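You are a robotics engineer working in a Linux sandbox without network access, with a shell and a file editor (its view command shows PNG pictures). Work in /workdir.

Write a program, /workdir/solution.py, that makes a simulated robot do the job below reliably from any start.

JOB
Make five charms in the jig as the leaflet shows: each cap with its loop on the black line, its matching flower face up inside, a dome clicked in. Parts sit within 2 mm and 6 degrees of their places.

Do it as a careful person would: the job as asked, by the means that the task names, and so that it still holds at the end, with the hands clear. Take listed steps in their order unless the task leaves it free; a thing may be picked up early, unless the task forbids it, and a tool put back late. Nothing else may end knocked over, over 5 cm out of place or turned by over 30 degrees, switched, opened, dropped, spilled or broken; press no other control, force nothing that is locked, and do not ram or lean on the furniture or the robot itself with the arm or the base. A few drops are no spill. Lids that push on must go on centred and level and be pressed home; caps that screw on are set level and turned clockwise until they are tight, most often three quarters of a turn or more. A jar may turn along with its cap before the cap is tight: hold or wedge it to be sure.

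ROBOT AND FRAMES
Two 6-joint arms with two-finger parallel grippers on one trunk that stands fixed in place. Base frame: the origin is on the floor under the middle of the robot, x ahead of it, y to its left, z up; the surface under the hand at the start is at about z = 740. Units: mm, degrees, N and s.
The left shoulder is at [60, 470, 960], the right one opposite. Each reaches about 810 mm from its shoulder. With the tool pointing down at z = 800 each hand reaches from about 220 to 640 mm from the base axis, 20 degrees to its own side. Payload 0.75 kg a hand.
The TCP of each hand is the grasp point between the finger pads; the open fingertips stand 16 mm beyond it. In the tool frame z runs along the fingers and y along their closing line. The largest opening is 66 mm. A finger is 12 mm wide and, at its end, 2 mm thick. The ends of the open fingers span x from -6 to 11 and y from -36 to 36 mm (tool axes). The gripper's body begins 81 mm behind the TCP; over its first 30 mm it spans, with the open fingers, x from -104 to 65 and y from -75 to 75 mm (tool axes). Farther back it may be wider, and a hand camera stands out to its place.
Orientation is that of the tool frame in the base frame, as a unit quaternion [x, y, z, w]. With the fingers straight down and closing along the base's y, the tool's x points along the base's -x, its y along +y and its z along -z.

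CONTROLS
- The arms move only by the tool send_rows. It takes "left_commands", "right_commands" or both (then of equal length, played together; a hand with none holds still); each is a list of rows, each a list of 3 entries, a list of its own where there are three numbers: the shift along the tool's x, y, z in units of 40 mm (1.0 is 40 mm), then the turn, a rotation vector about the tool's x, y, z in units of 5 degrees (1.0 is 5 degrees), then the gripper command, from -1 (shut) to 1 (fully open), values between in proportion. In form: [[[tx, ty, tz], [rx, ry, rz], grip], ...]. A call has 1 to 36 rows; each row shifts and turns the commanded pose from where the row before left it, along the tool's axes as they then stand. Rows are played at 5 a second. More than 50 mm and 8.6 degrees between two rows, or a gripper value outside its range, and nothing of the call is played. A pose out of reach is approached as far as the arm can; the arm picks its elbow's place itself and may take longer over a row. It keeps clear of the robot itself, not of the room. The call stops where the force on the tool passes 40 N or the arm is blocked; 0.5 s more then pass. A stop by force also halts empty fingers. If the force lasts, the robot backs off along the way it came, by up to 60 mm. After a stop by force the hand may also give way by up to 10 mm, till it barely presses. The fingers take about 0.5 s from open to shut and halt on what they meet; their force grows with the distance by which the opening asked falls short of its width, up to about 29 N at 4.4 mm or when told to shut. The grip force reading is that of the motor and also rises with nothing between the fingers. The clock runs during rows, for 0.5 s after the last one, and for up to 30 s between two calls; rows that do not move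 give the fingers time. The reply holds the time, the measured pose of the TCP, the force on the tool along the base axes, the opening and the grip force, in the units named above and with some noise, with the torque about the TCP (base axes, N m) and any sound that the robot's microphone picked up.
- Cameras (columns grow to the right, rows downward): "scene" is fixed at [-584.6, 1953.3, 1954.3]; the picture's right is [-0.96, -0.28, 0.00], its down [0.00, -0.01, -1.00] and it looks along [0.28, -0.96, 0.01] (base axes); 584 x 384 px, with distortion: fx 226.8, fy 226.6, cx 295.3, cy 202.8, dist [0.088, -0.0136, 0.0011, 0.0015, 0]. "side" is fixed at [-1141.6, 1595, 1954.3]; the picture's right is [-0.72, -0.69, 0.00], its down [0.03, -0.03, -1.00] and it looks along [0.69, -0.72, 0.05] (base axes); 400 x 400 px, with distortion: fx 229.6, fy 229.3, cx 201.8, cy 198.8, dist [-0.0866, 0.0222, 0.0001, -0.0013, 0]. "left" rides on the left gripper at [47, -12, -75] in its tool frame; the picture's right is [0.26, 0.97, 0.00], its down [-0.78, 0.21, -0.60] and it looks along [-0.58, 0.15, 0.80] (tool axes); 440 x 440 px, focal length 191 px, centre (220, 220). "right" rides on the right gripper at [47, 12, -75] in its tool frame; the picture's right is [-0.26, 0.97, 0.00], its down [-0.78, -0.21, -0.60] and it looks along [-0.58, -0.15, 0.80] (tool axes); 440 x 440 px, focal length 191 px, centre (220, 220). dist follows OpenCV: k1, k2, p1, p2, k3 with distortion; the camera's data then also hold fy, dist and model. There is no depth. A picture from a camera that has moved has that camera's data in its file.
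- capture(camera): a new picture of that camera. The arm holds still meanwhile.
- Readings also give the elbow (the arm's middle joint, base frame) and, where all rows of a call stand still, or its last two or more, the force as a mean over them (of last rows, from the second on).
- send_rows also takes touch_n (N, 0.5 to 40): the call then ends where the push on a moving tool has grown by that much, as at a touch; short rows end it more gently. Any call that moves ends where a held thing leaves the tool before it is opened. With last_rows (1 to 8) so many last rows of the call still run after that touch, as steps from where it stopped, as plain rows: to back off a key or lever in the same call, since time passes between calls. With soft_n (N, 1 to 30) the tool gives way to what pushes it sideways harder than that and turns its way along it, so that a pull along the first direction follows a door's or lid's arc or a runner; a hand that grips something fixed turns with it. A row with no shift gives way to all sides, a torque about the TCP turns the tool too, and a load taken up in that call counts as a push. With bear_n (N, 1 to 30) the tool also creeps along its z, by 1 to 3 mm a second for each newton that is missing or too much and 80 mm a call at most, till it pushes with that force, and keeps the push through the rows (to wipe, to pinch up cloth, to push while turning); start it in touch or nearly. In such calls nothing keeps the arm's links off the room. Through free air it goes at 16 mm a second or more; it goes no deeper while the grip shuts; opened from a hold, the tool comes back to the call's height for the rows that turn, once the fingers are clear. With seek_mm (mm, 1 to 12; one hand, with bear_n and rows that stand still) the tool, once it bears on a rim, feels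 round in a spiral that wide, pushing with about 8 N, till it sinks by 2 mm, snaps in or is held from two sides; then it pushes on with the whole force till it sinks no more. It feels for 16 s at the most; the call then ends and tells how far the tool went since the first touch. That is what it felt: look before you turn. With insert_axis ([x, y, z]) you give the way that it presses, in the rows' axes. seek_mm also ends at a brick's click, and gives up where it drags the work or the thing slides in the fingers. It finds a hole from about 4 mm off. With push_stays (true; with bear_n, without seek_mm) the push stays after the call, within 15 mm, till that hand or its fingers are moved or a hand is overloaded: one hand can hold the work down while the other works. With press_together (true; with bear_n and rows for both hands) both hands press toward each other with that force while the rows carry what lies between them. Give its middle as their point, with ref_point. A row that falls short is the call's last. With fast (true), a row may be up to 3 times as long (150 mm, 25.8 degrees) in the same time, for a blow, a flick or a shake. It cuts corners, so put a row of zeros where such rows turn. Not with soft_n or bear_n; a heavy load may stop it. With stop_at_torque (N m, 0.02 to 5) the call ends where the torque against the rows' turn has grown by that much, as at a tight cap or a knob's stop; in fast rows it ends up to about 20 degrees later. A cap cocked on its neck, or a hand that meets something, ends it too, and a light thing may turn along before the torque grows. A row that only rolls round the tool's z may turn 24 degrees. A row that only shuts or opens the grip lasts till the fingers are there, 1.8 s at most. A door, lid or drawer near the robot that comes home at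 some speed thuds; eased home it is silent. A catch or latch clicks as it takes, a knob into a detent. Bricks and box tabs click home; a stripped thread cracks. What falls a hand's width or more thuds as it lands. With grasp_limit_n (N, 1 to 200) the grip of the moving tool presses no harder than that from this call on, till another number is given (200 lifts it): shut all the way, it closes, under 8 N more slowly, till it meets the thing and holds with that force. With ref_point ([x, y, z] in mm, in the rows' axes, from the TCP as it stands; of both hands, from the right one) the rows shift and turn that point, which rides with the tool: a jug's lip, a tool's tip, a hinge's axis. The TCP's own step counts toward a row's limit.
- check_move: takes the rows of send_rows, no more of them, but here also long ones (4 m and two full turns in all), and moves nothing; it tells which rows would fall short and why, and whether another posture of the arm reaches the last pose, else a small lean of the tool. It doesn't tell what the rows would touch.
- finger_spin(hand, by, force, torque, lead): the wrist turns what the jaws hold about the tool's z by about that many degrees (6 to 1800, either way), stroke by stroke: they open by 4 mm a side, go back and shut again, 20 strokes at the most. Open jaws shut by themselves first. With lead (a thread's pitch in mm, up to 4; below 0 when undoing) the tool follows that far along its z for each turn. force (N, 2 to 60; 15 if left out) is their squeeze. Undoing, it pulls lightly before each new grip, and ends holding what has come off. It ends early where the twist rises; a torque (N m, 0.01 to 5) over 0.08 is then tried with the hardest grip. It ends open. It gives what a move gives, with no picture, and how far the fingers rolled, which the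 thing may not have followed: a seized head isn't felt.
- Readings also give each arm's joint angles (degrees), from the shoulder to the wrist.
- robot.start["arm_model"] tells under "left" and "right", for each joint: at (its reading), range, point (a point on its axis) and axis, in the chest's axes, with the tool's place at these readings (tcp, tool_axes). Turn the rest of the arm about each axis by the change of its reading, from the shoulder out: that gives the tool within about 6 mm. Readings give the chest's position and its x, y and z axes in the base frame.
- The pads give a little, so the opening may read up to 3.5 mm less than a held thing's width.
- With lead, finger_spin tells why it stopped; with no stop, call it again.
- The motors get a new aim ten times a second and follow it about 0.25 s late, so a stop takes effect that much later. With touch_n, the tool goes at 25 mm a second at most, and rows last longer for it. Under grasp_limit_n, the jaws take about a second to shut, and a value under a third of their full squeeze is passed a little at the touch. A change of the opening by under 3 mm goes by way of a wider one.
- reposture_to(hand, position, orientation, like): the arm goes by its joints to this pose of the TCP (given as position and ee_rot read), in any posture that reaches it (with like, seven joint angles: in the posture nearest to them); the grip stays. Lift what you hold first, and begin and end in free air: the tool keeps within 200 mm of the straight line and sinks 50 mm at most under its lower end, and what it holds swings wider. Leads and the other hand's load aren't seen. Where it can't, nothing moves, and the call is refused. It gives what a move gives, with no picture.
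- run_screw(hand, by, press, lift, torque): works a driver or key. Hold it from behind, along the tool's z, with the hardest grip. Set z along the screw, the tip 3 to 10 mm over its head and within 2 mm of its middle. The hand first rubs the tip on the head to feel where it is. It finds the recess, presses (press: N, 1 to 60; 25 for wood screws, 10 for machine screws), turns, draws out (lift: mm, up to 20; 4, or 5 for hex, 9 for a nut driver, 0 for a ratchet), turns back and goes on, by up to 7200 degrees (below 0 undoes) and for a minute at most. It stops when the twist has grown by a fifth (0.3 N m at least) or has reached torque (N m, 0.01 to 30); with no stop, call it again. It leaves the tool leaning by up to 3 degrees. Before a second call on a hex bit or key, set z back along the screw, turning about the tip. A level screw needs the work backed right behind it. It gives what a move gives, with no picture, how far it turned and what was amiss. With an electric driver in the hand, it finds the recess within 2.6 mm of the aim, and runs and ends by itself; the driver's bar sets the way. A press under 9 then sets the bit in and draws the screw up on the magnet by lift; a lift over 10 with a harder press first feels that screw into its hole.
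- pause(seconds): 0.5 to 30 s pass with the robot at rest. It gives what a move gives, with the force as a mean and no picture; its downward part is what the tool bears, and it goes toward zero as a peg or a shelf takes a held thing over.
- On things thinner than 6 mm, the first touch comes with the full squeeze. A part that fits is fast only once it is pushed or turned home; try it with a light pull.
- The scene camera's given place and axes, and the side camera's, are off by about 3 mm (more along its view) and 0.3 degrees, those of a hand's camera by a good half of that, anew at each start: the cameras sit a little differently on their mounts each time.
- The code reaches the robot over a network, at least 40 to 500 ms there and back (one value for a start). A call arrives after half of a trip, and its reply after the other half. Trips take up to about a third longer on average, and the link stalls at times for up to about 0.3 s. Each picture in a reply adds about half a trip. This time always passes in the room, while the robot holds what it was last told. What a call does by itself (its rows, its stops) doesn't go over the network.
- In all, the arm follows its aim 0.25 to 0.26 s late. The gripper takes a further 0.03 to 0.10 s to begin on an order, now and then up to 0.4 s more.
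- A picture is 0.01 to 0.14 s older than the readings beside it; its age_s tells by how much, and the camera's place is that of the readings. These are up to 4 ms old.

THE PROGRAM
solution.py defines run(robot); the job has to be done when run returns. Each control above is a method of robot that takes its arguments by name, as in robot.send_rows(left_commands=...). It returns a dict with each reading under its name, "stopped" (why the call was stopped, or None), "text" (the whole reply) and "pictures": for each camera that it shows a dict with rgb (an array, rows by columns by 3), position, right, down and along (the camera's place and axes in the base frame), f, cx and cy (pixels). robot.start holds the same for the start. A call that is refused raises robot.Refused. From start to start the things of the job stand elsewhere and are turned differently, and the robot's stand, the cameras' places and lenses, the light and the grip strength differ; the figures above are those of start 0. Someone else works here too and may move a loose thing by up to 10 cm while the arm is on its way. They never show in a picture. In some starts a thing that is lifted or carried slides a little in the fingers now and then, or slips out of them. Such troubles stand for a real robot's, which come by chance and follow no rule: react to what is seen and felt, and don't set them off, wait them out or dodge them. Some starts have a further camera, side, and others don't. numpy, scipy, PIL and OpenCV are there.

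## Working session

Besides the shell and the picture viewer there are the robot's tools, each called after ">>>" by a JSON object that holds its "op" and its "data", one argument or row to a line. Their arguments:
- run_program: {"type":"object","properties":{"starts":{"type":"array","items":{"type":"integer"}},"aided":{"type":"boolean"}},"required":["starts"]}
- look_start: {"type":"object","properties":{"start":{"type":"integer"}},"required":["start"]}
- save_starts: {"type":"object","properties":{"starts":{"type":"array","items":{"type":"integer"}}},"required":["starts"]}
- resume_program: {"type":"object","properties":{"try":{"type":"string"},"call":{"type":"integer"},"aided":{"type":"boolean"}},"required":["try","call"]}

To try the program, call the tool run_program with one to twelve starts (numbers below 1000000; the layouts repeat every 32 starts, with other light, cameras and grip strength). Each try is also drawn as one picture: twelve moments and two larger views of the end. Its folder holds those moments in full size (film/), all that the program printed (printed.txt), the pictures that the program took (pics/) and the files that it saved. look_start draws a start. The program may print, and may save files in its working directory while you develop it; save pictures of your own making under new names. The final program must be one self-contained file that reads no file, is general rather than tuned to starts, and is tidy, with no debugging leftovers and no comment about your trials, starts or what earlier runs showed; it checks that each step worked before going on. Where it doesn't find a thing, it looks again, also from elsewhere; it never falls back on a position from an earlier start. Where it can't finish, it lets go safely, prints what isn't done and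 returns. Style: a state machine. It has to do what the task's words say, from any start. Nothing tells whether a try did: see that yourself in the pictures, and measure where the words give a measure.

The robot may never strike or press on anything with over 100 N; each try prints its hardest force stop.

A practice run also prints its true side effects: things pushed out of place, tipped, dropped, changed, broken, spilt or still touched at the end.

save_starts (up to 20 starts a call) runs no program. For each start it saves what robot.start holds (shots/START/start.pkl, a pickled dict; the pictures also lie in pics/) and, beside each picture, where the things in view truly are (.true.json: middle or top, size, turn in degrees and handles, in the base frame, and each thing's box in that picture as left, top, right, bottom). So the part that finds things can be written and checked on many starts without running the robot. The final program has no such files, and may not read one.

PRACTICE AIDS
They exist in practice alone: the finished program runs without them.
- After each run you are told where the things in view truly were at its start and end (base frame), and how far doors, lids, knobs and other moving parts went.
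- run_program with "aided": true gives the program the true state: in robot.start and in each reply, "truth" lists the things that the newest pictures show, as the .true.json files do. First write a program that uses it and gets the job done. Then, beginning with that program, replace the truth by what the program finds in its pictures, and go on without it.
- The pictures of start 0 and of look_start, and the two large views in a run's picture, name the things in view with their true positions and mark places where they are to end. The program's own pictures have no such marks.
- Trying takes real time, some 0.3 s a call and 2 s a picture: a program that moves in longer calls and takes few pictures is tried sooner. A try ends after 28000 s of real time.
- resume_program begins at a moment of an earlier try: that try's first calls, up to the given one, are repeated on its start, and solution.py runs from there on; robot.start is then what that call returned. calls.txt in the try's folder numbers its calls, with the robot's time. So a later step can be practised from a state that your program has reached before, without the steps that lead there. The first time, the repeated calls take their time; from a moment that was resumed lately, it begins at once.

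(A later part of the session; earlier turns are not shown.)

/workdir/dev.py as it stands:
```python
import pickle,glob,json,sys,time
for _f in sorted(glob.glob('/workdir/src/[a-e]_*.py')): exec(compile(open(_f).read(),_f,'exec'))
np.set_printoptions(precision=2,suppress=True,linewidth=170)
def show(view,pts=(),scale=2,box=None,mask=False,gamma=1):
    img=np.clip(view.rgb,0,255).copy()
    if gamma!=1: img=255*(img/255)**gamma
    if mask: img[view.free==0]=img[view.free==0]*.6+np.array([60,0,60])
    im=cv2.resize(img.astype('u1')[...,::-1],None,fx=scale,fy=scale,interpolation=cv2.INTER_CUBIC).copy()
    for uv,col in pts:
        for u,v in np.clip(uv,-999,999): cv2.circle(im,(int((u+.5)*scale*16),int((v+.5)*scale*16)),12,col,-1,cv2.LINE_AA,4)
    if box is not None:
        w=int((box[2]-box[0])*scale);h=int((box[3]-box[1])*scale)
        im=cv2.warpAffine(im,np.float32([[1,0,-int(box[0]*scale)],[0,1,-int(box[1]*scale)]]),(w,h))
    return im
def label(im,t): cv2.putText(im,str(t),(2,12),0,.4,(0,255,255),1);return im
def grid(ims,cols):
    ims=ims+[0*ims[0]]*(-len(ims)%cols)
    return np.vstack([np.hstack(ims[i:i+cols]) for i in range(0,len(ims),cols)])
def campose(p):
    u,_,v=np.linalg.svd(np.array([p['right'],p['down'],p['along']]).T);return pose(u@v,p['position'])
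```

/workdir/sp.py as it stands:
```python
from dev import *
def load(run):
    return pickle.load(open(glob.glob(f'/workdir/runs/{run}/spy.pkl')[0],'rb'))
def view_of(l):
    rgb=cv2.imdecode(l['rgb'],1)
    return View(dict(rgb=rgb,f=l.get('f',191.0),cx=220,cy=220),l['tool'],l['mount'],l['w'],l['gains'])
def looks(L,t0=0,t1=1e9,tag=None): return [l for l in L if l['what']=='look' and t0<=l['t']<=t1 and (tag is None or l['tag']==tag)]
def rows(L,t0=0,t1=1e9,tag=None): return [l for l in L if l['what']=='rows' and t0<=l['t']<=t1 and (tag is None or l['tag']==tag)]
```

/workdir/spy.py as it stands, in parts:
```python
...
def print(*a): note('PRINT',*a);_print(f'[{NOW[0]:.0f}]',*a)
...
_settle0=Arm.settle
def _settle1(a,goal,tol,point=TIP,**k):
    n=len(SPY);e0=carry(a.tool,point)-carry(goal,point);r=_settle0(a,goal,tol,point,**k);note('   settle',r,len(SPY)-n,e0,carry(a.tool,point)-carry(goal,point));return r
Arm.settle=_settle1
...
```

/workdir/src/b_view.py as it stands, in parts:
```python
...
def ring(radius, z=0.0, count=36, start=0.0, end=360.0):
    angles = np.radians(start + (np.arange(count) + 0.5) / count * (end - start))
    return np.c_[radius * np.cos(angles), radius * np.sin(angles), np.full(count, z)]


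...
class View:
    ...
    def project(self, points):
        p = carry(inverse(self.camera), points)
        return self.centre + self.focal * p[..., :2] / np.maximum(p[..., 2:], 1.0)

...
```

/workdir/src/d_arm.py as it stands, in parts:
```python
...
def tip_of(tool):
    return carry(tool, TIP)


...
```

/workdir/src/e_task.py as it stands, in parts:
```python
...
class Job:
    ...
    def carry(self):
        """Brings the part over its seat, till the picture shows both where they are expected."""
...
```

>>> {"op": "run_program", "data": {
  "starts": [0,3,5,7,8,11,12,15,18,21,24,29],
  "aided": true
}}

```text
start 0: the program ran to its end; ended at 105 s after 60 calls; force stops 0; side effects: charm jig is still touched; charm cap0 is still touched; picture: runs/016_start0/film.png
truly, at the start (base frame, mm): charm jig middle [405.0, 74.0, 759.0], turned 180.0 degrees; red charm cap middle [538.0, 182.0, 760.0], turned -55.0 degrees; yellow charm cap middle [468.0, 164.0, 760.0], turned -110.0 degrees; yellow flower disc middle [580.0, 95.0, 758.0], turned 160.0 degrees; blue charm cap middle [537.0, 248.0, 760.0], turned -140.0 degrees; blue flower disc middle [580.0, -145.0, 758.0], turned -130.0 degrees; green charm cap middle [468.0, 290.0, 760.0], turned -75.0 degrees; purple charm cap middle [467.0, 230.0, 760.0], turned -30.0 degrees; purple flower disc middle [580.0, 35.0, 758.0], turned 10.0 degrees; glass dome middle [465.0, -215.0, 761.0], turned 90.0 degrees; glass dome middle [465.0, -277.0, 761.0], turned 90.0 degrees; charms project board middle [540.0, -25.0, 748.0], turned -90.0 degrees; teal t-shirt middle [560.0, -528.0, 776.0], its own corners (two of the hem, then the upper outer ends) [[555.0, -449.0, 745.0], [563.0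, -521.0, 745.0], [461.0, -577.0, 745.0], [636.0, -473.0, 745.0]], the middle of its top edge [536.0, -612.0, 749.0], 20% lying open; shirt basket middle [550.0, -524.0, 765.0], turned -180.0 degrees; charm leaflet middle [781.0, -40.0, 873.0], turned -91.0 degrees
truly, at the end (base frame, mm): charm jig middle [405.0, 74.0, 759.0], turned 180.0 degrees; red charm cap middle [510.0, 67.0, 778.0], turned 179.0 degrees; red flower disc middle [580.0, -85.0, 758.0], turned 90.0 degrees; yellow charm cap middle [468.0, 164.0, 760.0], turned -110.0 degrees; yellow flower disc middle [580.0, 95.0, 758.0], turned 160.0 degrees; blue flower disc middle [580.0, -145.0, 758.0], turned -130.0 degrees; green flower disc middle [580.0, -25.0, 758.0], turned -60.0 degrees; purple flower disc middle [580.0, 35.0, 758.0], turned 10.0 degrees; glass dome middle [465.0, -277.0, 761.0], turned 90.0 degrees; glass dome middle [465.0, -339.0, 761.0], turned 90.0 degrees; charms project board middle [540.0, -25.0, 748.0], turned -90.0 degrees; charm leaflet middle [781.0, -40.0, 873.0], turned -91.0 degrees; teal t-shirt middle [560.0, -528.0, 776.0], its own corners (two of the hem, then the upper outer ends) [[555.0, -449.0, 745.0], [563.0, -521.0, 745.0], [461.0, -577.0, 745.0], [636.0, -473.0, 745.0]], the middle of its top edge [536.0, -612.0, 749.0], 20% lying open; shirt basket middle [550.0, -524.0, 765.0], turned -180.0 degrees
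[105] Traceback (most recent call last):
  File "solution.py", line 1728, in run
    try: _run0(robot)
         ~~~~~^^^^^^^
  File "solution.py", line 1674, in run
    Job(robot).run()
    ~~~~~~~~~~~~~~^^
  File "solution.py", line 1188, in run
    state = handlers[state]()
  File "solution.py", line 1708, in g
    TAG[0]=name;note('>',name,COLOURS[j.pocket],j.kind.name);r=f(j)
                                                               ~^^^
  File "solution.py", line 1539, in place
    arm.settle(goal, (0.8 if self.kind is CAP else 0.6, 1.2), middle, 1.5 if self.kind is CAP else 5.0, tries=12)
    ~~~~~~~~~~^^^^^^^^^^^^^^^^^^^^^^^^^^^^^^^^^^^^^^^^^^^^^^^^^^^^^^^^^^^^^^^^^^^^^^^^^^^^^^^^^^^^^^^^^^^^^^^^^^^
TypeError: _settle1() takes from 3 to 4 positional arguments but 5 were given

sim 104.8 real 212 cpu 6 calls 36 looks 24

start 3: the program ran to its end; ended at 151 s after 83 calls; force stops 0; side effects: charm cap0 is still touched; picture: runs/016_start3/film.png
truly, at the start (base frame, mm): charm jig middle [404.0, -129.0, 759.0], turned 50.0 degrees; red charm cap middle [538.0, 82.0, 760.0], turned -55.0 degrees; yellow charm cap middle [468.0, 64.0, 760.0], turned -110.0 degrees; yellow flower disc middle [580.0, -5.0, 758.0], turned 160.0 degrees; blue charm cap middle [537.0, 147.0, 760.0], turned -140.0 degrees; blue flower disc middle [580.0, -245.0, 758.0], turned -130.0 degrees; purple charm cap middle [467.0, 130.0, 760.0], turned -30.0 degrees; purple flower disc middle [580.0, -65.0, 758.0], turned 10.0 degrees; charms project board middle [540.0, -125.0, 748.0], turned -90.0 degrees; teal t-shirt middle [559.0, -628.0, 776.0], its own corners (two of the hem, then the upper outer ends) [[555.0, -549.0, 745.0], [563.0, -621.0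, 745.0], [461.0, -677.0, 745.0], [636.0, -573.0, 745.0]], the middle of its top edge [536.0, -712.0, 749.0], 20% lying open; shirt basket middle [550.0, -625.0, 765.0], turned -180.0 degrees
truly, at the end (base frame, mm): charm jig middle [404.0, -129.0, 759.0], turned 50.0 degrees; red charm cap middle [334.0, -204.0, 769.0], turned 50.0 degrees; yellow charm cap middle [468.0, 64.0, 760.0], turned -110.0 degrees; yellow flower disc middle [580.0, -5.0, 758.0], turned 160.0 degrees; blue charm cap middle [537.0, 147.0, 760.0], turned -140.0 degrees; purple charm cap middle [467.0, 130.0, 760.0], turned -30.0 degrees; purple flower disc middle [580.0, -65.0, 758.0], turned 10.0 degrees; glass dome middle [465.0, -315.0, 761.0], turned 90.0 degrees; glass dome middle [465.0, -377.0, 761.0], turned 90.0 degrees; glass dome middle [465.0, -439.0, 761.0], turned 90.0 degrees; glass dome middle [535.0, -330.0, 761.0], turned 90.0 degrees; glass dome middle [535.0, -400.0, 761.0], turned 90.0 degrees; charms project board middle [540.0, -125.0, 748.0], turned -90.0 degrees
[151] Traceback (most recent call last):
  File "solution.py", line 1728, in run
    try: _run0(robot)
         ~~~~~^^^^^^^
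  File "solution.py", line 1674, in run
    Job(robot).run()
    ~~~~~~~~~~~~~~^^
  File "solution.py", line 1188, in run
    state = handlers[state]()
  File "solution.py", line 1708, in g
    TAG[0]=name;note('>',name,COLOURS[j.pocket],j.kind.name);r=f(j)
                                                               ~^^^
  File "solution.py", line 1539, in place
    arm.settle(goal, (0.8 if self.kind is CAP else 0.6, 1.2), middle, 1.5 if self.kind is CAP else 5.0, tries=12)
    ~~~~~~~~~~^^^^^^^^^^^^^^^^^^^^^^^^^^^^^^^^^^^^^^^^^^^^^^^^^^^^^^^^^^^^^^^^^^^^^^^^^^^^^^^^^^^^^^^^^^^^^^^^^^^
TypeError: _settle1() takes from 3 to 4 positional arguments but 5 were given

sim 151.0 real 316 cpu 8 calls 54 looks 29

start 5: the program ran to its end; ended at 100 s after 62 calls; force stops 0; side effects: charm cap0 is still touched; picture: runs/016_start5/film.png
truly, at the start (base frame, mm): charm jig middle [424.0, -73.0, 758.0], turned -41.0 degrees; red charm cap middle [588.0, 132.0, 760.0], turned -55.0 degrees; red flower disc middle [630.0, -135.0, 758.0], turned 90.0 degrees; yellow charm cap middle [518.0, 114.0, 760.0], turned -110.0 degrees; yellow flower disc middle [630.0, 45.0, 758.0], turned 160.0 degrees; blue charm cap middle [587.0, 197.0, 760.0], turned -140.0 degrees; blue flower disc middle [630.0, -195.0, 758.0], turned -130.0 degrees; green charm cap middle [518.0, 240.0, 760.0], turned -75.0 degrees; green flower disc middle [630.0, -75.0, 758.0], turned -60.0 degrees; purple charm cap middle [517.0, 180.0, 760.0], turned -30.0 degrees; purple flower disc middle [630.0, -15.0, 758.0], turned 10.0 degrees; charms project board middle [590.0, -75.0, 748.0], turned -90.0 degrees
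truly, at the end (base frame, mm): charm jig middle [424.0, -73.0, 758.0], turned -41.0 degrees; red charm cap middle [348.0, -3.0, 767.0], turned -41.0 degrees; red flower disc middle [630.0, -135.0, 758.0], turned 90.0 degrees; yellow charm cap middle [518.0, 114.0, 760.0], turned -110.0 degrees; yellow flower disc middle [630.0, 45.0, 758.0], turned 160.0 degrees; blue flower disc middle [630.0, -195.0, 758.0], turned -130.0 degrees; green flower disc middle [630.0, -75.0, 758.0], turned -60.0 degrees; purple charm cap middle [517.0, 180.0, 760.0], turned -30.0 degrees; purple flower disc middle [630.0, -15.0, 758.0], turned 10.0 degrees; charms project board middle [590.0, -75.0, 748.0], turned -90.0 degrees; teal t-shirt middle [609.0, -578.0, 776.0], its own corners (two of the hem, then the upper outer ends) [[605.0, -499.0, 745.0], [613.0, -571.0, 745.0], [511.0, -627.0, 745.0], [686.0, -523.0, 745.0]], the middle of its top edge [586.0, -662.0, 749.0], 20% lying open; shirt basket middle [600.0, -575.0, 765.0], turned -180.0 degrees
[100] Traceback (most recent call last):
  File "solution.py", line 1728, in run
    try: _run0(robot)
         ~~~~~^^^^^^^
  File "solution.py", line 1674, in run
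    Job(robot).run()
    ~~~~~~~~~~~~~~^^
  File "solution.py", line 1188, in run
    state = handlers[state]()
  File "solution.py", line 1708, in g
    TAG[0]=name;note('>',name,COLOURS[j.pocket],j.kind.name);r=f(j)
                                                               ~^^^
  File "solution.py", line 1539, in place
    arm.settle(goal, (0.8 if self.kind is CAP else 0.6, 1.2), middle, 1.5 if self.kind is CAP else 5.0, tries=12)
    ~~~~~~~~~~^^^^^^^^^^^^^^^^^^^^^^^^^^^^^^^^^^^^^^^^^^^^^^^^^^^^^^^^^^^^^^^^^^^^^^^^^^^^^^^^^^^^^^^^^^^^^^^^^^^
TypeError: _settle1() takes from 3 to 4 positional arguments but 5 were given

sim 100.1 real 213 cpu 7 calls 36 looks 26

start 7: the program ran to its end; ended at 107 s after 66 calls; force stops 0; side effects: charm cap0 is still touched; picture: runs/016_start7/film.png
truly, at the start (base frame, mm): charm jig middle [446.0, 35.0, 759.0], turned -175.0 degrees; red charm cap middle [588.0, 182.0, 760.0], turned -55.0 degrees; yellow charm cap middle [518.0, 164.0, 760.0], turned -110.0 degrees; yellow flower disc middle [630.0, 95.0, 758.0], turned 160.0 degrees; blue charm cap middle [587.0, 247.0, 760.0], turned -140.0 degrees; blue flower disc middle [630.0, -145.0, 758.0], turned -130.0 degrees; green charm cap middle [518.0, 290.0, 760.0], turned -75.0 degrees; green flower disc middle [630.0, -25.0, 758.0], turned -60.0 degrees; purple charm cap middle [517.0, 230.0, 760.0], turned -30.0 degrees; purple flower disc middle [630.0, 35.0, 758.0], turned 10.0 degrees; charms project board middle [590.0, -25.0, 748.0], turned -90.0 degrees
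truly, at the end (base frame, mm): charm jig middle [446.0, 35.0, 759.0], turned -175.0 degrees; red charm cap middle [549.0, 39.0, 779.0], turned -175.0 degrees; red flower disc middle [630.0, -85.0, 758.0], turned 90.0 degrees; yellow flower disc middle [630.0, 95.0, 758.0], turned 160.0 degrees; blue flower disc middle [630.0, -145.0, 758.0], turned -130.0 degrees; green flower disc middle [630.0, -25.0, 758.0], turned -60.0 degrees; purple flower disc middle [630.0, 35.0, 758.0], turned 10.0 degrees; charms project board middle [590.0, -25.0, 748.0], turned -90.0 degrees; charm leaflet middle [846.0, -79.0, 873.0], turned -96.0 degrees; teal t-shirt middle [609.0, -528.0, 776.0], its own corners (two of the hem, then the upper outer ends) [[605.0, -449.0, 745.0], [613.0, -521.0, 745.0], [511.0, -577.0, 745.0], [686.0, -473.0, 745.0]], the middle of its top edge [586.0, -612.0, 749.0], 20% lying open; shirt basket middle [600.0, -525.0, 765.0], turned -180.0 degrees
[107] Traceback (most recent call last):
  File "solution.py", line 1728, in run
    try: _run0(robot)
         ~~~~~^^^^^^^
  File "solution.py", line 1674, in run
    Job(robot).run()
    ~~~~~~~~~~~~~~^^
  File "solution.py", line 1188, in run
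    state = handlers[state]()
  File "solution.py", line 1708, in g
    TAG[0]=name;note('>',name,COLOURS[j.pocket],j.kind.name);r=f(j)
                                                               ~^^^
  File "solution.py", line 1539, in place
    arm.settle(goal, (0.8 if self.kind is CAP else 0.6, 1.2), middle, 1.5 if self.kind is CAP else 5.0, tries=12)
    ~~~~~~~~~~^^^^^^^^^^^^^^^^^^^^^^^^^^^^^^^^^^^^^^^^^^^^^^^^^^^^^^^^^^^^^^^^^^^^^^^^^^^^^^^^^^^^^^^^^^^^^^^^^^^
TypeError: _settle1() takes from 3 to 4 positional arguments but 5 were given

sim 106.7 real 221 cpu 6 calls 40 looks 26

start 8: the program ran to its end; ended at 120 s after 65 calls; force stops 0; side effects: charm cap0 is still touched; picture: runs/016_start8/film.png
truly, at the start (base frame, mm): charm jig middle [403.0, -10.0, 759.0], turned 41.0 degrees; red charm cap middle [538.0, 182.0, 760.0], turned -55.0 degrees; yellow charm cap middle [468.0, 164.0, 760.0], turned -110.0 degrees; yellow flower disc middle [580.0, 95.0, 758.0], turned 160.0 degrees; blue charm cap middle [537.0, 247.0, 760.0], turned -140.0 degrees; blue flower disc middle [580.0, -145.0, 758.0], turned -130.0 degrees; purple charm cap middle [467.0, 230.0, 760.0], turned -30.0 degrees; purple flower disc middle [580.0, 35.0, 758.0], turned 10.0 degrees; charms project board middle [540.0, -25.0, 748.0], turned -90.0 degrees; teal t-shirt middle [559.0, -528.0, 776.0], its own corners (two of the hem, then the upper outer ends) [[555.0, -449.0, 745.0], [563.0, -521.0, 745.0], [461.0, -577.0, 745.0], [636.0, -473.0, 745.0]], the middle of its top edge [536.0, -612.0, 749.0], 20% lying open; shirt basket middle [550.0, -525.0, 765.0], turned -180.0 degrees
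truly, at the end (base frame, mm): charm jig middle [403.0, -10.0, 759.0], turned 41.0 degrees; red charm cap middle [318.0, -74.0, 768.0], turned 40.0 degrees; red flower disc middle [580.0, -85.0, 758.0], turned 90.0 degrees; yellow charm cap middle [468.0, 164.0, 760.0], turned -110.0 degrees; blue flower disc middle [580.0, -145.0, 758.0], turned -130.0 degrees; green flower disc middle [580.0, -25.0, 758.0], turned -60.0 degrees; purple flower disc middle [580.0, 35.0, 758.0], turned 10.0 degrees; glass dome middle [465.0, -215.0, 761.0], turned 90.0 degrees; glass dome middle [465.0, -339.0, 761.0], turned 90.0 degrees; charms project board middle [540.0, -25.0, 748.0], turned -90.0 degrees; teal t-shirt middle [559.0, -528.0, 776.0], its own corners (two of the hem, then the upper outer ends) [[555.0, -449.0, 745.0], [563.0, -521.0, 745.0], [461.0, -577.0, 745.0], [636.0, -473.0, 745.0]], the middle of its top edge [536.0, -612.0, 749.0], 20% lying open; shirt basket middle [550.0, -525.0, 765.0], turned -180.0 degrees
[120] Traceback (most recent call last):
  File "solution.py", line 1728, in run
    try: _run0(robot)
         ~~~~~^^^^^^^
  File "solution.py", line 1674, in run
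    Job(robot).run()
    ~~~~~~~~~~~~~~^^
  File "solution.py", line 1188, in run
    state = handlers[state]()
  File "solution.py", line 1708, in g
    TAG[0]=name;note('>',name,COLOURS[j.pocket],j.kind.name);r=f(j)
                                                               ~^^^
  File "solution.py", line 1539, in place
    arm.settle(goal, (0.8 if self.kind is CAP else 0.6, 1.2), middle, 1.5 if self.kind is CAP else 5.0, tries=12)
    ~~~~~~~~~~^^^^^^^^^^^^^^^^^^^^^^^^^^^^^^^^^^^^^^^^^^^^^^^^^^^^^^^^^^^^^^^^^^^^^^^^^^^^^^^^^^^^^^^^^^^^^^^^^^^
TypeError: _settle1() takes from 3 to 4 positional arguments but 5 were given

sim 120.3 real 223 cpu 7 calls 40 looks 25

start 11: the program ran to its end; ended at 116 s after 64 calls; force stops 0; side effects: charm cap0 is still touched; picture: runs/016_start11/film.png
truly, at the start (base frame, mm): charm jig middle [483.0, -75.0, 760.0], turned -90.0 degrees; red charm cap middle [538.0, 132.0, 760.0], turned -55.0 degrees; red flower disc middle [580.0, -135.0, 758.0], turned 90.0 degrees; yellow charm cap middle [468.0, 114.0, 760.0], turned -110.0 degrees; yellow flower disc middle [580.0, 45.0, 758.0], turned 160.0 degrees; blue charm cap middle [537.0, 197.0, 760.0], turned -140.0 degrees; blue flower disc middle [580.0, -195.0, 758.0], turned -130.0 degrees; green charm cap middle [468.0, 240.0, 760.0], turned -75.0 degrees; green flower disc middle [580.0, -75.0, 758.0], turned -60.0 degrees; purple charm cap middle [467.0, 180.0, 760.0], turned -30.0 degrees; purple flower disc middle [580.0, -15.0, 758.0], turned 10.0 degrees; glass dome middle [465.0, -265.0, 761.0], turned 90.0 degrees; charms project board middle [540.0, -75.0, 748.0], turned -90.0 degrees
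truly, at the end (base frame, mm): charm jig middle [483.0, -75.0, 760.0], turned -90.0 degrees; red charm cap middle [488.0, 30.0, 774.0], turned -91.0 degrees; red flower disc middle [580.0, -135.0, 758.0], turned 90.0 degrees; yellow charm cap middle [468.0, 114.0, 760.0], turned -110.0 degrees; yellow flower disc middle [580.0, 45.0, 758.0], turned 160.0 degrees; blue flower disc middle [580.0, -195.0, 758.0], turned -130.0 degrees; green flower disc middle [580.0, -75.0, 758.0], turned -60.0 degrees; purple charm cap middle [467.0, 180.0, 760.0], turned -30.0 degrees; purple flower disc middle [580.0, -15.0, 758.0], turned 10.0 degrees; glass dome middle [465.0, -327.0, 761.0], turned 90.0 degrees; glass dome middle [535.0, -280.0, 761.0], turned 90.0 degrees; charms project board middle [540.0, -75.0, 748.0], turned -90.0 degrees; charm leaflet middle [812.0, -139.0, 873.0], turned -85.0 degrees; teal t-shirt middle [559.0, -578.0, 776.0], its own corners (two of the hem, then the upper outer ends) [[555.0, -499.0, 745.0], [563.0, -571.0, 745.0], [461.0, -627.0, 745.0], [636.0, -523.0, 745.0]], the middle of its top edge [536.0, -662.0, 749.0], 20% lying open; shirt basket middle [550.0, -575.0, 765.0], turned -180.0 degrees
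[116] Traceback (most recent call last):
  File "solution.py", line 1728, in run
    try: _run0(robot)
         ~~~~~^^^^^^^
  File "solution.py", line 1674, in run
    Job(robot).run()
    ~~~~~~~~~~~~~~^^
  File "solution.py", line 1188, in run
    state = handlers[state]()
  File "solution.py", line 1708, in g
    TAG[0]=name;note('>',name,COLOURS[j.pocket],j.kind.name);r=f(j)
                                                               ~^^^
  File "solution.py", line 1539, in place
    arm.settle(goal, (0.8 if self.kind is CAP else 0.6, 1.2), middle, 1.5 if self.kind is CAP else 5.0, tries=12)
    ~~~~~~~~~~^^^^^^^^^^^^^^^^^^^^^^^^^^^^^^^^^^^^^^^^^^^^^^^^^^^^^^^^^^^^^^^^^^^^^^^^^^^^^^^^^^^^^^^^^^^^^^^^^^^
TypeError: _settle1() takes from 3 to 4 positional arguments but 5 were given

sim 115.6 real 247 cpu 8 calls 37 looks 27

start 12: the program ran to its end; ended at 197 s after 115 calls; force stops 0; side effects: charm cap1 is still touched; picture: runs/016_start12/film.png
truly, at the start (base frame, mm): charm jig middle [415.0, -80.0, 757.0], turned 152.0 degrees; red charm cap middle [588.0, 182.0, 760.0], turned -55.0 degrees; red flower disc middle [630.0, -85.0, 758.0], turned 90.0 degrees; yellow charm cap middle [518.0, 164.0, 760.0], turned -110.0 degrees; yellow flower disc middle [630.0, 95.0, 758.0], turned 160.0 degrees; blue charm cap middle [587.0, 247.0, 760.0], turned -140.0 degrees; blue flower disc middle [630.0, -145.0, 758.0], turned -130.0 degrees; green charm cap middle [518.0, 290.0, 760.0], turned -75.0 degrees; green flower disc middle [630.0, -25.0, 758.0], turned -60.0 degrees; purple charm cap middle [517.0, 230.0, 760.0], turned -30.0 degrees; purple flower disc middle [630.0, 35.0, 758.0], turned 10.0 degrees; charms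 project board middle [590.0, -25.0, 748.0], turned -90.0 degrees
truly, at the end (base frame, mm): charm jig middle [415.0, -80.0, 757.0], turned 152.0 degrees; red charm cap middle [588.0, 182.0, 760.0], turned -55.0 degrees; red flower disc middle [630.0, -85.0, 758.0], turned 90.0 degrees; yellow charm cap middle [457.0, -107.0, 775.0], turned 152.0 degrees; yellow flower disc middle [630.0, 95.0, 758.0], turned 160.0 degrees; blue charm cap middle [587.0, 247.0, 760.0], turned -140.0 degrees; blue flower disc middle [630.0, -145.0, 758.0], turned -130.0 degrees; green charm cap middle [518.0, 290.0, 760.0], turned -75.0 degrees; green flower disc middle [630.0, -25.0, 758.0], turned -60.0 degrees; purple charm cap middle [517.0, 230.0, 760.0], turned -30.0 degrees; purple flower disc middle [630.0, 35.0, 758.0], turned 10.0 degrees; glass dome middle [515.0, -215.0, 761.0], turned 90.0 degrees; glass dome middle [585.0, -230.0, 761.0], turned 90.0 degrees; charms project board middle [590.0, -25.0, 748.0], turned -90.0 degrees; charm leaflet middle [855.0, -130.0, 873.0], turned -87.0 degrees; shirt basket middle [600.0, -525.0, 765.0], turned -180.0 degrees
[85] red cap, approach: it lies out of reach
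[88] red cap, approach: it lies out of reach
[90] red cap, approach: it lies out of reach
[93] red cap, approach: it lies out of reach
[95] red cap, approach: it lies out of reach
[97] red cap, approach: it lies out of reach
[100] red cap, approach: it lies out of reach
[102] red cap, approach: it lies out of reach
[104] red cap, approach: it lies out of reach
[152] yellow cap, approach: it isn't where it was seen
[197] Traceback (most recent call last):
  File "solution.py", line 1728, in run
    try: _run0(robot)
         ~~~~~^^^^^^^
  File "solution.py", line 1674, in run
    Job(robot).run()
    ~~~~~~~~~~~~~~^^
  File "solution.py", line 1188, in run
    state = handlers[state]()
  File "solution.py", line 1708, in g
    TAG[0]=name;note('>',name,COLOURS[j.pocket],j.kind.name);r=f(j)
                                                               ~^^^
  File "solution.py", line 1539, in place
    arm.settle(goal, (0.8 if self.kind is CAP else 0.6, 1.2), middle, 1.5 if self.kind is CAP else 5.0, tries=12)
    ~~~~~~~~~~^^^^^^^^^^^^^^^^^^^^^^^^^^^^^^^^^^^^^^^^^^^^^^^^^^^^^^^^^^^^^^^^^^^^^^^^^^^^^^^^^^^^^^^^^^^^^^^^^^^
TypeError: _settle1() takes from 3 to 4 positional arguments but 5 were given

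sim 197.4 real 359 cpu 11 calls 80 looks 35

start 15: the program ran to its end; ended at 165 s after 83 calls; force stops 0; side effects: charm cap0 is still touched; picture: runs/016_start15/film.png
truly, at the start (base frame, mm): charm jig middle [422.0, -86.0, 758.0], turned 31.0 degrees; red charm cap middle [588.0, 132.0, 760.0], turned -55.0 degrees; red flower disc middle [630.0, -135.0, 758.0], turned 90.0 degrees; yellow charm cap middle [518.0, 114.0, 760.0], turned -110.0 degrees; yellow flower disc middle [630.0, 45.0, 758.0], turned 160.0 degrees; blue charm cap middle [587.0, 198.0, 760.0], turned -140.0 degrees; blue flower disc middle [630.0, -195.0, 758.0], turned -130.0 degrees; green charm cap middle [518.0, 240.0, 760.0], turned -75.0 degrees; purple charm cap middle [517.0, 180.0, 760.0], turned -30.0 degrees; purple flower disc middle [630.0, -15.0, 758.0], turned 10.0 degrees; charms project board middle [590.0, -75.0, 748.0], turned -90.0 degrees
truly, at the end (base frame, mm): charm jig middle [422.0, -86.0, 758.0], turned 31.0 degrees; red charm cap middle [330.0, -134.0, 767.0], turned 32.0 degrees; yellow charm cap middle [518.0, 114.0, 760.0], turned -110.0 degrees; yellow flower disc middle [630.0, 45.0, 758.0], turned 160.0 degrees; blue charm cap middle [587.0, 198.0, 760.0], turned -140.0 degrees; purple charm cap middle [517.0, 180.0, 760.0], turned -30.0 degrees; purple flower disc middle [630.0, -15.0, 758.0], turned 10.0 degrees; charms project board middle [590.0, -75.0, 748.0], turned -90.0 degrees
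[165] Traceback (most recent call last):
  File "solution.py", line 1728, in run
    try: _run0(robot)
         ~~~~~^^^^^^^
  File "solution.py", line 1674, in run
    Job(robot).run()
    ~~~~~~~~~~~~~~^^
  File "solution.py", line 1188, in run
    state = handlers[state]()
  File "solution.py", line 1708, in g
    TAG[0]=name;note('>',name,COLOURS[j.pocket],j.kind.name);r=f(j)
                                                               ~^^^
  File "solution.py", line 1539, in place
    arm.settle(goal, (0.8 if self.kind is CAP else 0.6, 1.2), middle, 1.5 if self.kind is CAP else 5.0, tries=12)
    ~~~~~~~~~~^^^^^^^^^^^^^^^^^^^^^^^^^^^^^^^^^^^^^^^^^^^^^^^^^^^^^^^^^^^^^^^^^^^^^^^^^^^^^^^^^^^^^^^^^^^^^^^^^^^
TypeError: _settle1() takes from 3 to 4 positional arguments but 5 were given

sim 164.7 real 304 cpu 8 calls 53 looks 30

start 18: the program ran to its end; ended at 131 s after 76 calls; force stops 0; side effects: charm cap0 is still touched; picture: runs/016_start18/film.png
truly, at the start (base frame, mm): charm jig middle [418.0, -179.0, 756.0], turned -78.0 degrees; red charm cap middle [588.0, 182.0, 760.0], turned -55.0 degrees; yellow charm cap middle [518.0, 164.0, 760.0], turned -110.0 degrees; yellow flower disc middle [630.0, 95.0, 758.0], turned 160.0 degrees; blue charm cap middle [587.0, 247.0, 760.0], turned -140.0 degrees; green flower disc middle [630.0, -25.0, 758.0], turned -60.0 degrees; purple charm cap middle [517.0, 230.0, 760.0], turned -30.0 degrees; purple flower disc middle [630.0, 35.0, 758.0], turned 10.0 degrees; charms project board middle [590.0, -25.0, 748.0], turned -90.0 degrees; teal t-shirt middle [609.0, -528.0, 776.0], its own corners (two of the hem, then the upper outer ends) [[605.0, -449.0, 745.0], [613.0, -521.0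, 745.0], [511.0, -577.0, 745.0], [686.0, -473.0, 745.0]], the middle of its top edge [586.0, -612.0, 749.0], 20% lying open; shirt basket middle [600.0, -525.0, 765.0], turned -180.0 degrees
truly, at the end (base frame, mm): charm jig middle [418.0, -179.0, 756.0], turned -78.0 degrees; red charm cap middle [399.0, -75.0, 768.0], turned -77.0 degrees; red flower disc middle [630.0, -85.0, 758.0], turned 90.0 degrees; yellow flower disc middle [630.0, 95.0, 758.0], turned 160.0 degrees; blue flower disc middle [630.0, -145.0, 758.0], turned -130.0 degrees; green flower disc middle [630.0, -25.0, 758.0], turned -60.0 degrees; purple flower disc middle [630.0, 35.0, 758.0], turned 10.0 degrees; charms project board middle [590.0, -25.0, 748.0], turned -90.0 degrees; teal t-shirt middle [609.0, -528.0, 776.0], its own corners (two of the hem, then the upper outer ends) [[605.0, -449.0, 745.0], [613.0, -521.0, 745.0], [511.0, -577.0, 745.0], [686.0, -473.0, 745.0]], the middle of its top edge [586.0, -612.0, 749.0], 20% lying open; shirt basket middle [600.0, -525.0, 765.0], turned -180.0 degrees
[130] Traceback (most recent call last):
  File "solution.py", line 1728, in run
    try: _run0(robot)
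         ~~~~~^^^^^^^
  File "solution.py", line 1674, in run
    Job(robot).run()
    ~~~~~~~~~~~~~~^^
  File "solution.py", line 1188, in run
    state = handlers[state]()
  File "solution.py", line 1708, in g
    TAG[0]=name;note('>',name,COLOURS[j.pocket],j.kind.name);r=f(j)
                                                               ~^^^
  File "solution.py", line 1539, in place
    arm.settle(goal, (0.8 if self.kind is CAP else 0.6, 1.2), middle, 1.5 if self.kind is CAP else 5.0, tries=12)
    ~~~~~~~~~~^^^^^^^^^^^^^^^^^^^^^^^^^^^^^^^^^^^^^^^^^^^^^^^^^^^^^^^^^^^^^^^^^^^^^^^^^^^^^^^^^^^^^^^^^^^^^^^^^^^
TypeError: _settle1() takes from 3 to 4 positional arguments but 5 were given

sim 130.5 real 257 cpu 7 calls 48 looks 28

start 21: the program ran to its end; ended at 89 s after 58 calls; force stops 0; side effects: charm cap0 is still touched; picture: runs/016_start21/film.png
truly, at the start (base frame, mm): charm jig middle [372.0, -16.0, 757.0], turned -52.0 degrees; red charm cap middle [538.0, 182.0, 760.0], turned -55.0 degrees; red flower disc middle [580.0, -85.0, 758.0], turned 90.0 degrees; yellow charm cap middle [468.0, 164.0, 760.0], turned -110.0 degrees; yellow flower disc middle [580.0, 95.0, 758.0], turned 160.0 degrees; blue charm cap middle [537.0, 247.0, 760.0], turned -140.0 degrees; blue flower disc middle [580.0, -145.0, 758.0], turned -130.0 degrees; green flower disc middle [580.0, -25.0, 758.0], turned -60.0 degrees; purple charm cap middle [467.0, 230.0, 760.0], turned -30.0 degrees; purple flower disc middle [580.0, 35.0, 758.0], turned 10.0 degrees; glass dome middle [465.0, -215.0, 761.0], turned 90.0 degrees; charms project board middle [540.0, -25.0, 748.0], turned -90.0 degrees; teal t-shirt middle [559.0, -528.0, 776.0],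 its own corners (two of the hem, then the upper outer ends) [[555.0, -449.0, 745.0], [563.0, -521.0, 745.0], [461.0, -577.0, 745.0], [636.0, -473.0, 745.0]], the middle of its top edge [536.0, -612.0, 749.0], 20% lying open; shirt basket middle [550.0, -525.0, 765.0], turned -180.0 degrees
truly, at the end (base frame, mm): charm jig middle [372.0, -16.0, 757.0], turned -52.0 degrees; red charm cap middle [310.0, 69.0, 769.0], turned -52.0 degrees; red flower disc middle [580.0, -85.0, 758.0], turned 90.0 degrees; yellow charm cap middle [468.0, 164.0, 760.0], turned -110.0 degrees; yellow flower disc middle [580.0, 95.0, 758.0], turned 160.0 degrees; blue flower disc middle [580.0, -145.0, 758.0], turned -130.0 degrees; green charm cap middle [468.0, 290.0, 760.0], turned -75.0 degrees; green flower disc middle [580.0, -25.0, 758.0], turned -60.0 degrees; purple charm cap middle [467.0, 230.0, 760.0], turned -30.0 degrees; purple flower disc middle [580.0, 35.0, 758.0], turned 10.0 degrees; glass dome middle [465.0, -215.0, 761.0], turned 90.0 degrees; glass dome middle [465.0, -339.0, 761.0], turned 90.0 degrees; charms project board middle [540.0, -25.0, 748.0], turned -90.0 degrees; teal t-shirt middle [559.0, -528.0, 776.0], its own corners (two of the hem, then the upper outer ends) [[555.0, -449.0, 745.0], [563.0, -521.0, 745.0], [461.0, -577.0, 745.0], [636.0, -473.0, 745.0]], the middle of its top edge [536.0, -612.0, 749.0], 20% lying open; shirt basket middle [550.0, -525.0, 765.0], turned -180.0 degrees
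[89] Traceback (most recent call last):
  File "solution.py", line 1728, in run
    try: _run0(robot)
         ~~~~~^^^^^^^
  File "solution.py", line 1674, in run
    Job(robot).run()
    ~~~~~~~~~~~~~~^^
  File "solution.py", line 1188, in run
    state = handlers[state]()
  File "solution.py", line 1708, in g
    TAG[0]=name;note('>',name,COLOURS[j.pocket],j.kind.name);r=f(j)
                                                               ~^^^
  File "solution.py", line 1539, in place
    arm.settle(goal, (0.8 if self.kind is CAP else 0.6, 1.2), middle, 1.5 if self.kind is CAP else 5.0, tries=12)
    ~~~~~~~~~~^^^^^^^^^^^^^^^^^^^^^^^^^^^^^^^^^^^^^^^^^^^^^^^^^^^^^^^^^^^^^^^^^^^^^^^^^^^^^^^^^^^^^^^^^^^^^^^^^^^
TypeError: _settle1() takes from 3 to 4 positional arguments but 5 were given

sim 89.0 real 197 cpu 6 calls 35 looks 23

start 24: the program ran to its end; ended at 157 s after 106 calls; force stops 0; side effects: charm jig is still touched; charm cap1 is still touched; picture: runs/016_start24/film.png
truly, at the start (base frame, mm): charm jig middle [441.0, -68.0, 758.0], turned 155.0 degrees; red flower disc middle [630.0, -135.0, 758.0], turned 90.0 degrees; yellow charm cap middle [518.0, 114.0, 760.0], turned -110.0 degrees; blue flower disc middle [630.0, -195.0, 758.0], turned -130.0 degrees; charms project board middle [590.0, -75.0, 748.0], turned -90.0 degrees
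truly, at the end (base frame, mm): charm jig middle [441.0, -68.0, 758.0], turned 155.0 degrees; red charm cap middle [588.0, 132.0, 760.0], turned -55.0 degrees; yellow charm cap middle [485.0, -97.0, 775.0], turned 154.0 degrees; yellow flower disc middle [630.0, 45.0, 758.0], turned 160.0 degrees; blue charm cap middle [587.0, 197.0, 760.0], turned -140.0 degrees; green flower disc middle [630.0, -75.0, 758.0], turned -60.0 degrees; purple charm cap middle [517.0, 180.0, 760.0], turned -30.0 degrees; purple flower disc middle [630.0, -15.0, 758.0], turned 10.0 degrees; charms project board middle [590.0, -75.0, 748.0], turned -90.0 degrees; charm leaflet middle [830.0, -94.0, 873.0], turned -88.0 degrees
[78] red cap, approach: it lies out of reach
[80] red cap, approach: it lies out of reach
[82] red cap, approach: it lies out of reach
[84] red cap, approach: it lies out of reach
[86] red cap, approach: it lies out of reach
[88] red cap, approach: it lies out of reach
[91] red cap, approach: it lies out of reach
[93] red cap, approach: it lies out of reach
[95] red cap, approach: it lies out of reach
[157] Traceback (most recent call last):
  File "solution.py", line 1728, in run
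    try: _run0(robot)
         ~~~~~^^^^^^^
  File "solution.py", line 1674, in run
    Job(robot).run()
    ~~~~~~~~~~~~~~^^
  File "solution.py", line 1188, in run
    state = handlers[state]()
  File "solution.py", line 1708, in g
    TAG[0]=name;note('>',name,COLOURS[j.pocket],j.kind.name);r=f(j)
                                                               ~^^^
  File "solution.py", line 1539, in place
    arm.settle(goal, (0.8 if self.kind is CAP else 0.6, 1.2), middle, 1.5 if self.kind is CAP else 5.0, tries=12)
    ~~~~~~~~~~^^^^^^^^^^^^^^^^^^^^^^^^^^^^^^^^^^^^^^^^^^^^^^^^^^^^^^^^^^^^^^^^^^^^^^^^^^^^^^^^^^^^^^^^^^^^^^^^^^^
TypeError: _settle1() takes from 3 to 4 positional arguments but 5 were given

sim 156.7 real 312 cpu 9 calls 77 looks 29

start 29: the program ran to its end; ended at 93 s after 60 calls; force stops 0; side effects: charm jig is still touched; charm cap0 is still touched; picture: runs/016_start29/film.png
truly, at the start (base frame, mm): charm jig middle [483.0, -25.0, 760.0], turned -90.0 degrees; red charm cap middle [538.0, 182.0, 760.0], turned -55.0 degrees; yellow charm cap middle [468.0, 164.0, 760.0], turned -110.0 degrees; yellow flower disc middle [580.0, 95.0, 758.0], turned 160.0 degrees; blue charm cap middle [537.0, 247.0, 760.0], turned -140.0 degrees; blue flower disc middle [580.0, -145.0, 758.0], turned -130.0 degrees; green flower disc middle [580.0, -25.0, 758.0], turned -60.0 degrees; purple flower disc middle [580.0, 35.0, 758.0], turned 10.0 degrees; glass dome middle [465.0, -215.0, 761.0], turned 90.0 degrees; glass dome middle [465.0, -277.0, 761.0], turned 90.0 degrees; glass dome middle [535.0, -230.0, 761.0], turned 90.0 degrees; charms project board middle [540.0, -25.0, 748.0], turned -90.0 degrees; teal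 t-shirt middle [559.0, -528.0, 776.0], its own corners (two of the hem, then the upper outer ends) [[555.0, -449.0, 745.0], [563.0, -521.0, 745.0], [461.0, -577.0, 745.0], [636.0, -473.0, 745.0]], the middle of its top edge [536.0, -612.0, 749.0], 20% lying open; shirt basket middle [550.0, -525.0, 765.0], turned -180.0 degrees
truly, at the end (base frame, mm): charm jig middle [483.0, -25.0, 760.0], turned -90.0 degrees; red charm cap middle [487.0, 80.0, 772.0], turned -89.0 degrees; red flower disc middle [580.0, -85.0, 758.0], turned 90.0 degrees; yellow charm cap middle [468.0, 164.0, 760.0], turned -110.0 degrees; blue flower disc middle [580.0, -145.0, 758.0], turned -130.0 degrees; green flower disc middle [580.0, -25.0, 758.0], turned -60.0 degrees; purple flower disc middle [580.0, 35.0, 758.0], turned 10.0 degrees; glass dome middle [465.0, -215.0, 761.0], turned 90.0 degrees; glass dome middle [465.0, -339.0, 761.0], turned 90.0 degrees; charms project board middle [540.0, -25.0, 748.0], turned -90.0 degrees; charm leaflet middle [801.0, 28.0, 873.0], turned -89.0 degrees; teal t-shirt middle [559.0, -528.0, 776.0], its own corners (two of the hem, then the upper outer ends) [[555.0, -449.0, 745.0], [563.0, -521.0, 745.0], [461.0, -577.0, 745.0], [636.0, -473.0, 745.0]], the middle of its top edge [536.0, -612.0, 749.0], 20% lying open; shirt basket middle [550.0, -525.0, 765.0], turned -180.0 degrees
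[93] Traceback (most recent call last):
  File "solution.py", line 1728, in run
    try: _run0(robot)
         ~~~~~^^^^^^^
  File "solution.py", line 1674, in run
    Job(robot).run()
    ~~~~~~~~~~~~~~^^
  File "solution.py", line 1188, in run
    state = handlers[state]()
  File "solution.py", line 1708, in g
    TAG[0]=name;note('>',name,COLOURS[j.pocket],j.kind.name);r=f(j)
                                                               ~^^^
  File "solution.py", line 1539, in place
    arm.settle(goal, (0.8 if self.kind is CAP else 0.6, 1.2), middle, 1.5 if self.kind is CAP else 5.0, tries=12)
    ~~~~~~~~~~^^^^^^^^^^^^^^^^^^^^^^^^^^^^^^^^^^^^^^^^^^^^^^^^^^^^^^^^^^^^^^^^^^^^^^^^^^^^^^^^^^^^^^^^^^^^^^^^^^^
TypeError: _settle1() takes from 3 to 4 positional arguments but 5 were given

sim 93.3 real 210 cpu 7 calls 35 looks 25
```

```bash
cd /workdir; for d in runs/016_*; do echo -n "$(stat -c %y $d/notes.txt | cut -c12-19) "; done; echo; sed -i 's/def _settle1(a,goal,tol,point=TIP,\*\*k):/def _settle1(a,goal,tol,point=TIP,*x,**k):/; s/_settle0(a,goal,tol,point,\*\*k)/_settle0(a,goal,tol,point,*x,**k)/' spy.py; for s in 12 24; do grep -v "recover\|> search" runs/016_start$s/notes.txt | uniq -f1 | cut -c1-130 | head -32 | tail -n +4 | grep -v "out of\|> appr"; done; python3 - <<'EOF'
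from sp import *
L=load('016_start12')
print([ (round(l['t']),l['truth'] is not None and len(l['truth'])) for l in L if l['what']!='note'][-12:])
l=looks(L)[20];print(l['t'],l['jig'],l['part'])
EOF
```

```text
18:58:14 18:57:00 19:00:40 18:59:49 18:58:00 18:57:00 18:58:03 18:56:23 18:58:10 18:57:18 18:57:25 18:58:21 
 106.9 > choose red cap
 117.0    left at [516. 164. 747.] foot 0.0 tilt 1 lean 5 reach 533 q [34. 50. 68. -1. 56.  5.]
 117.0 > grasp yellow cap
 120.5    settle True 1 [1.01 0.15 1.44] [-0.54 -0.05 -0.47]
 124.2    held [-0.29 -1.03 -0.66 -0.1  -0.11  1.66] 31.2
 124.2 > carry yellow cap
 124.2 > set_down yellow cap
 130.7    settle True 1 [-0.76 -0.95  2.79] [-0.05 -0.66  0.19]
 152.1 PRINT yellow cap, approach: it isn't where it was seen
  96.9 > choose red cap
 105.3    left at [517. 114. 755.] foot -8.0 tilt 0 lean 12 reach 539 q [38. 51. 65. -2. 52.  9.]
 105.3 > grasp yellow cap
 114.2    settle True 7 [-1.67  0.34 -1.47] [ 0.51 -0.32 -0.64]
 117.5    held [-0.3   0.29 -0.52 -0.05 -0.02  0.68] 31.2
 117.5 > carry yellow cap
 117.5 > set_down yellow cap
 122.7    settle True 1 [-0.5  -3.1   1.38] [-0.46 -1.17 -0.6 ]
 142.6    right at [266.  50. 735.] foot 0.0 tilt 0 lean 6 reach 542 q [ 68.  53.  64.   1.  57. -13.]
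[(181, 12), (183, 12), (183, 12), (186, 12), (187, 12), (188, 12), (190, 12), (190, 11), (194, 11), (194, 12), (196, 12), (197, 12)]
77.8 [[ -0.89  -0.46  -0.03 415.23]
 [  0.46  -0.89   0.02 -80.69]
 [ -0.03   0.     1.   759.46]
 [  0.     0.     0.     1.  ]] None
```

```bash
cd /workdir && python3 - <<'EOF'
from sp import *
L=load('016_start12')
for l in L:
    if 128<l['t']<165:
        if l['what']=='note': print(round(l['t'],1),l['text'][:100])
        elif l['what']=='rows' and l['tag']=='set_down': print('   ',round(l['t'],1),l['side'],tip_of(l['tool']).round(1),l['f'],l['w'],[x[1:] for x in l['truth'] if 'yellow charm' in x[0]])
ims=[]
for l in looks(L,140,170):
    v=view_of(l);pts=[] if l['part'] is None else [(v.project(carry(l['part'],ring(15,6,24))),(0,255,0))]
    ims.append(label(show(v,pts,1),f"{l['t']:.0f} {l['tag']} {l['side']}"))
    print(l['t'],None if l['part'] is None else l['part'][:3,3],[x[1:] for x in l['truth'] if 'yellow charm' in x[0]])
cv2.imwrite('v/a.png',grid(ims[:6],3))
EOF
```

```text
    129.6 left [264.7 101.8 748.9] [ 0.3 -2.3  2.5] 31.0 [([264.0, 97.0, 761.0], -177.0, 1)]
    130.7 left [265.4 102.1 746.3] [ 1.1 -1.4  2.6] 31.0 [([265.0, 97.0, 758.0], -177.0, 1)]
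130.7    settle True 1 [-0.76 -0.95  2.79] [-0.05 -0.66  0.19]
    132.2 left [265.7 102.9 743.1] [-3.7  4.9  1.3] 31.0 [([265.0, 98.0, 755.0], -177.0, 1)]
    133.7 left [265.  102.3 739.5] [-2.9  5.8  2.2] 31.0 [([265.0, 97.0, 752.0], -177.0, 1)]
    135.8 left [265.6 102.7 736.2] [-1.7  0.   2.2] 30.8 [([265.0, 98.0, 748.0], -177.0, 1)]
    137.3 left [266.  104.3 733.7] [-1.3  1.3  4.9] 31.0 [([266.0, 100.0, 746.0], -177.0, 1)]
    138.8 left [266.  104.  733.8] [ 1.1  1.6 15.1] 31.0 [([266.0, 99.0, 746.0], -177.0, 1)]
    140.3 left [266.1 104.6 733.9] [-0.6  2.5  0.1] 39.9 [([266.0, 99.0, 743.0], -177.0, 0)]
    142.1 left [268.1 103.6 758.5] [ 4.1 -4.2 -4.4] 39.9 [([266.0, 99.0, 743.0], -177.0, 0)]
    143.2 left [267.5 104.1 758.5] [ 2.7 -4.5 -4.8] 65.9 [([266.0, 99.0, 743.0], -177.0, 0)]
143.2 > approach yellow cap
152.1 PRINT yellow cap, approach: it isn't where it was seen
152.1 > recover yellow cap
155.4 > search yellow cap
152.1 [265.49 101.22 734.07] [([317.0, 80.0, 743.0], -176.0, 0)]
162.5 [265.49 101.22 734.07] [([353.0, 67.0, 743.0], -175.0, 0)]
164.9 [265.49 101.22 734.07] [([353.0, 67.0, 743.0], -175.0, 0)]
167.6 [265.49 101.22 734.07] [([353.0, 67.0, 743.0], -175.0, 0)]
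```

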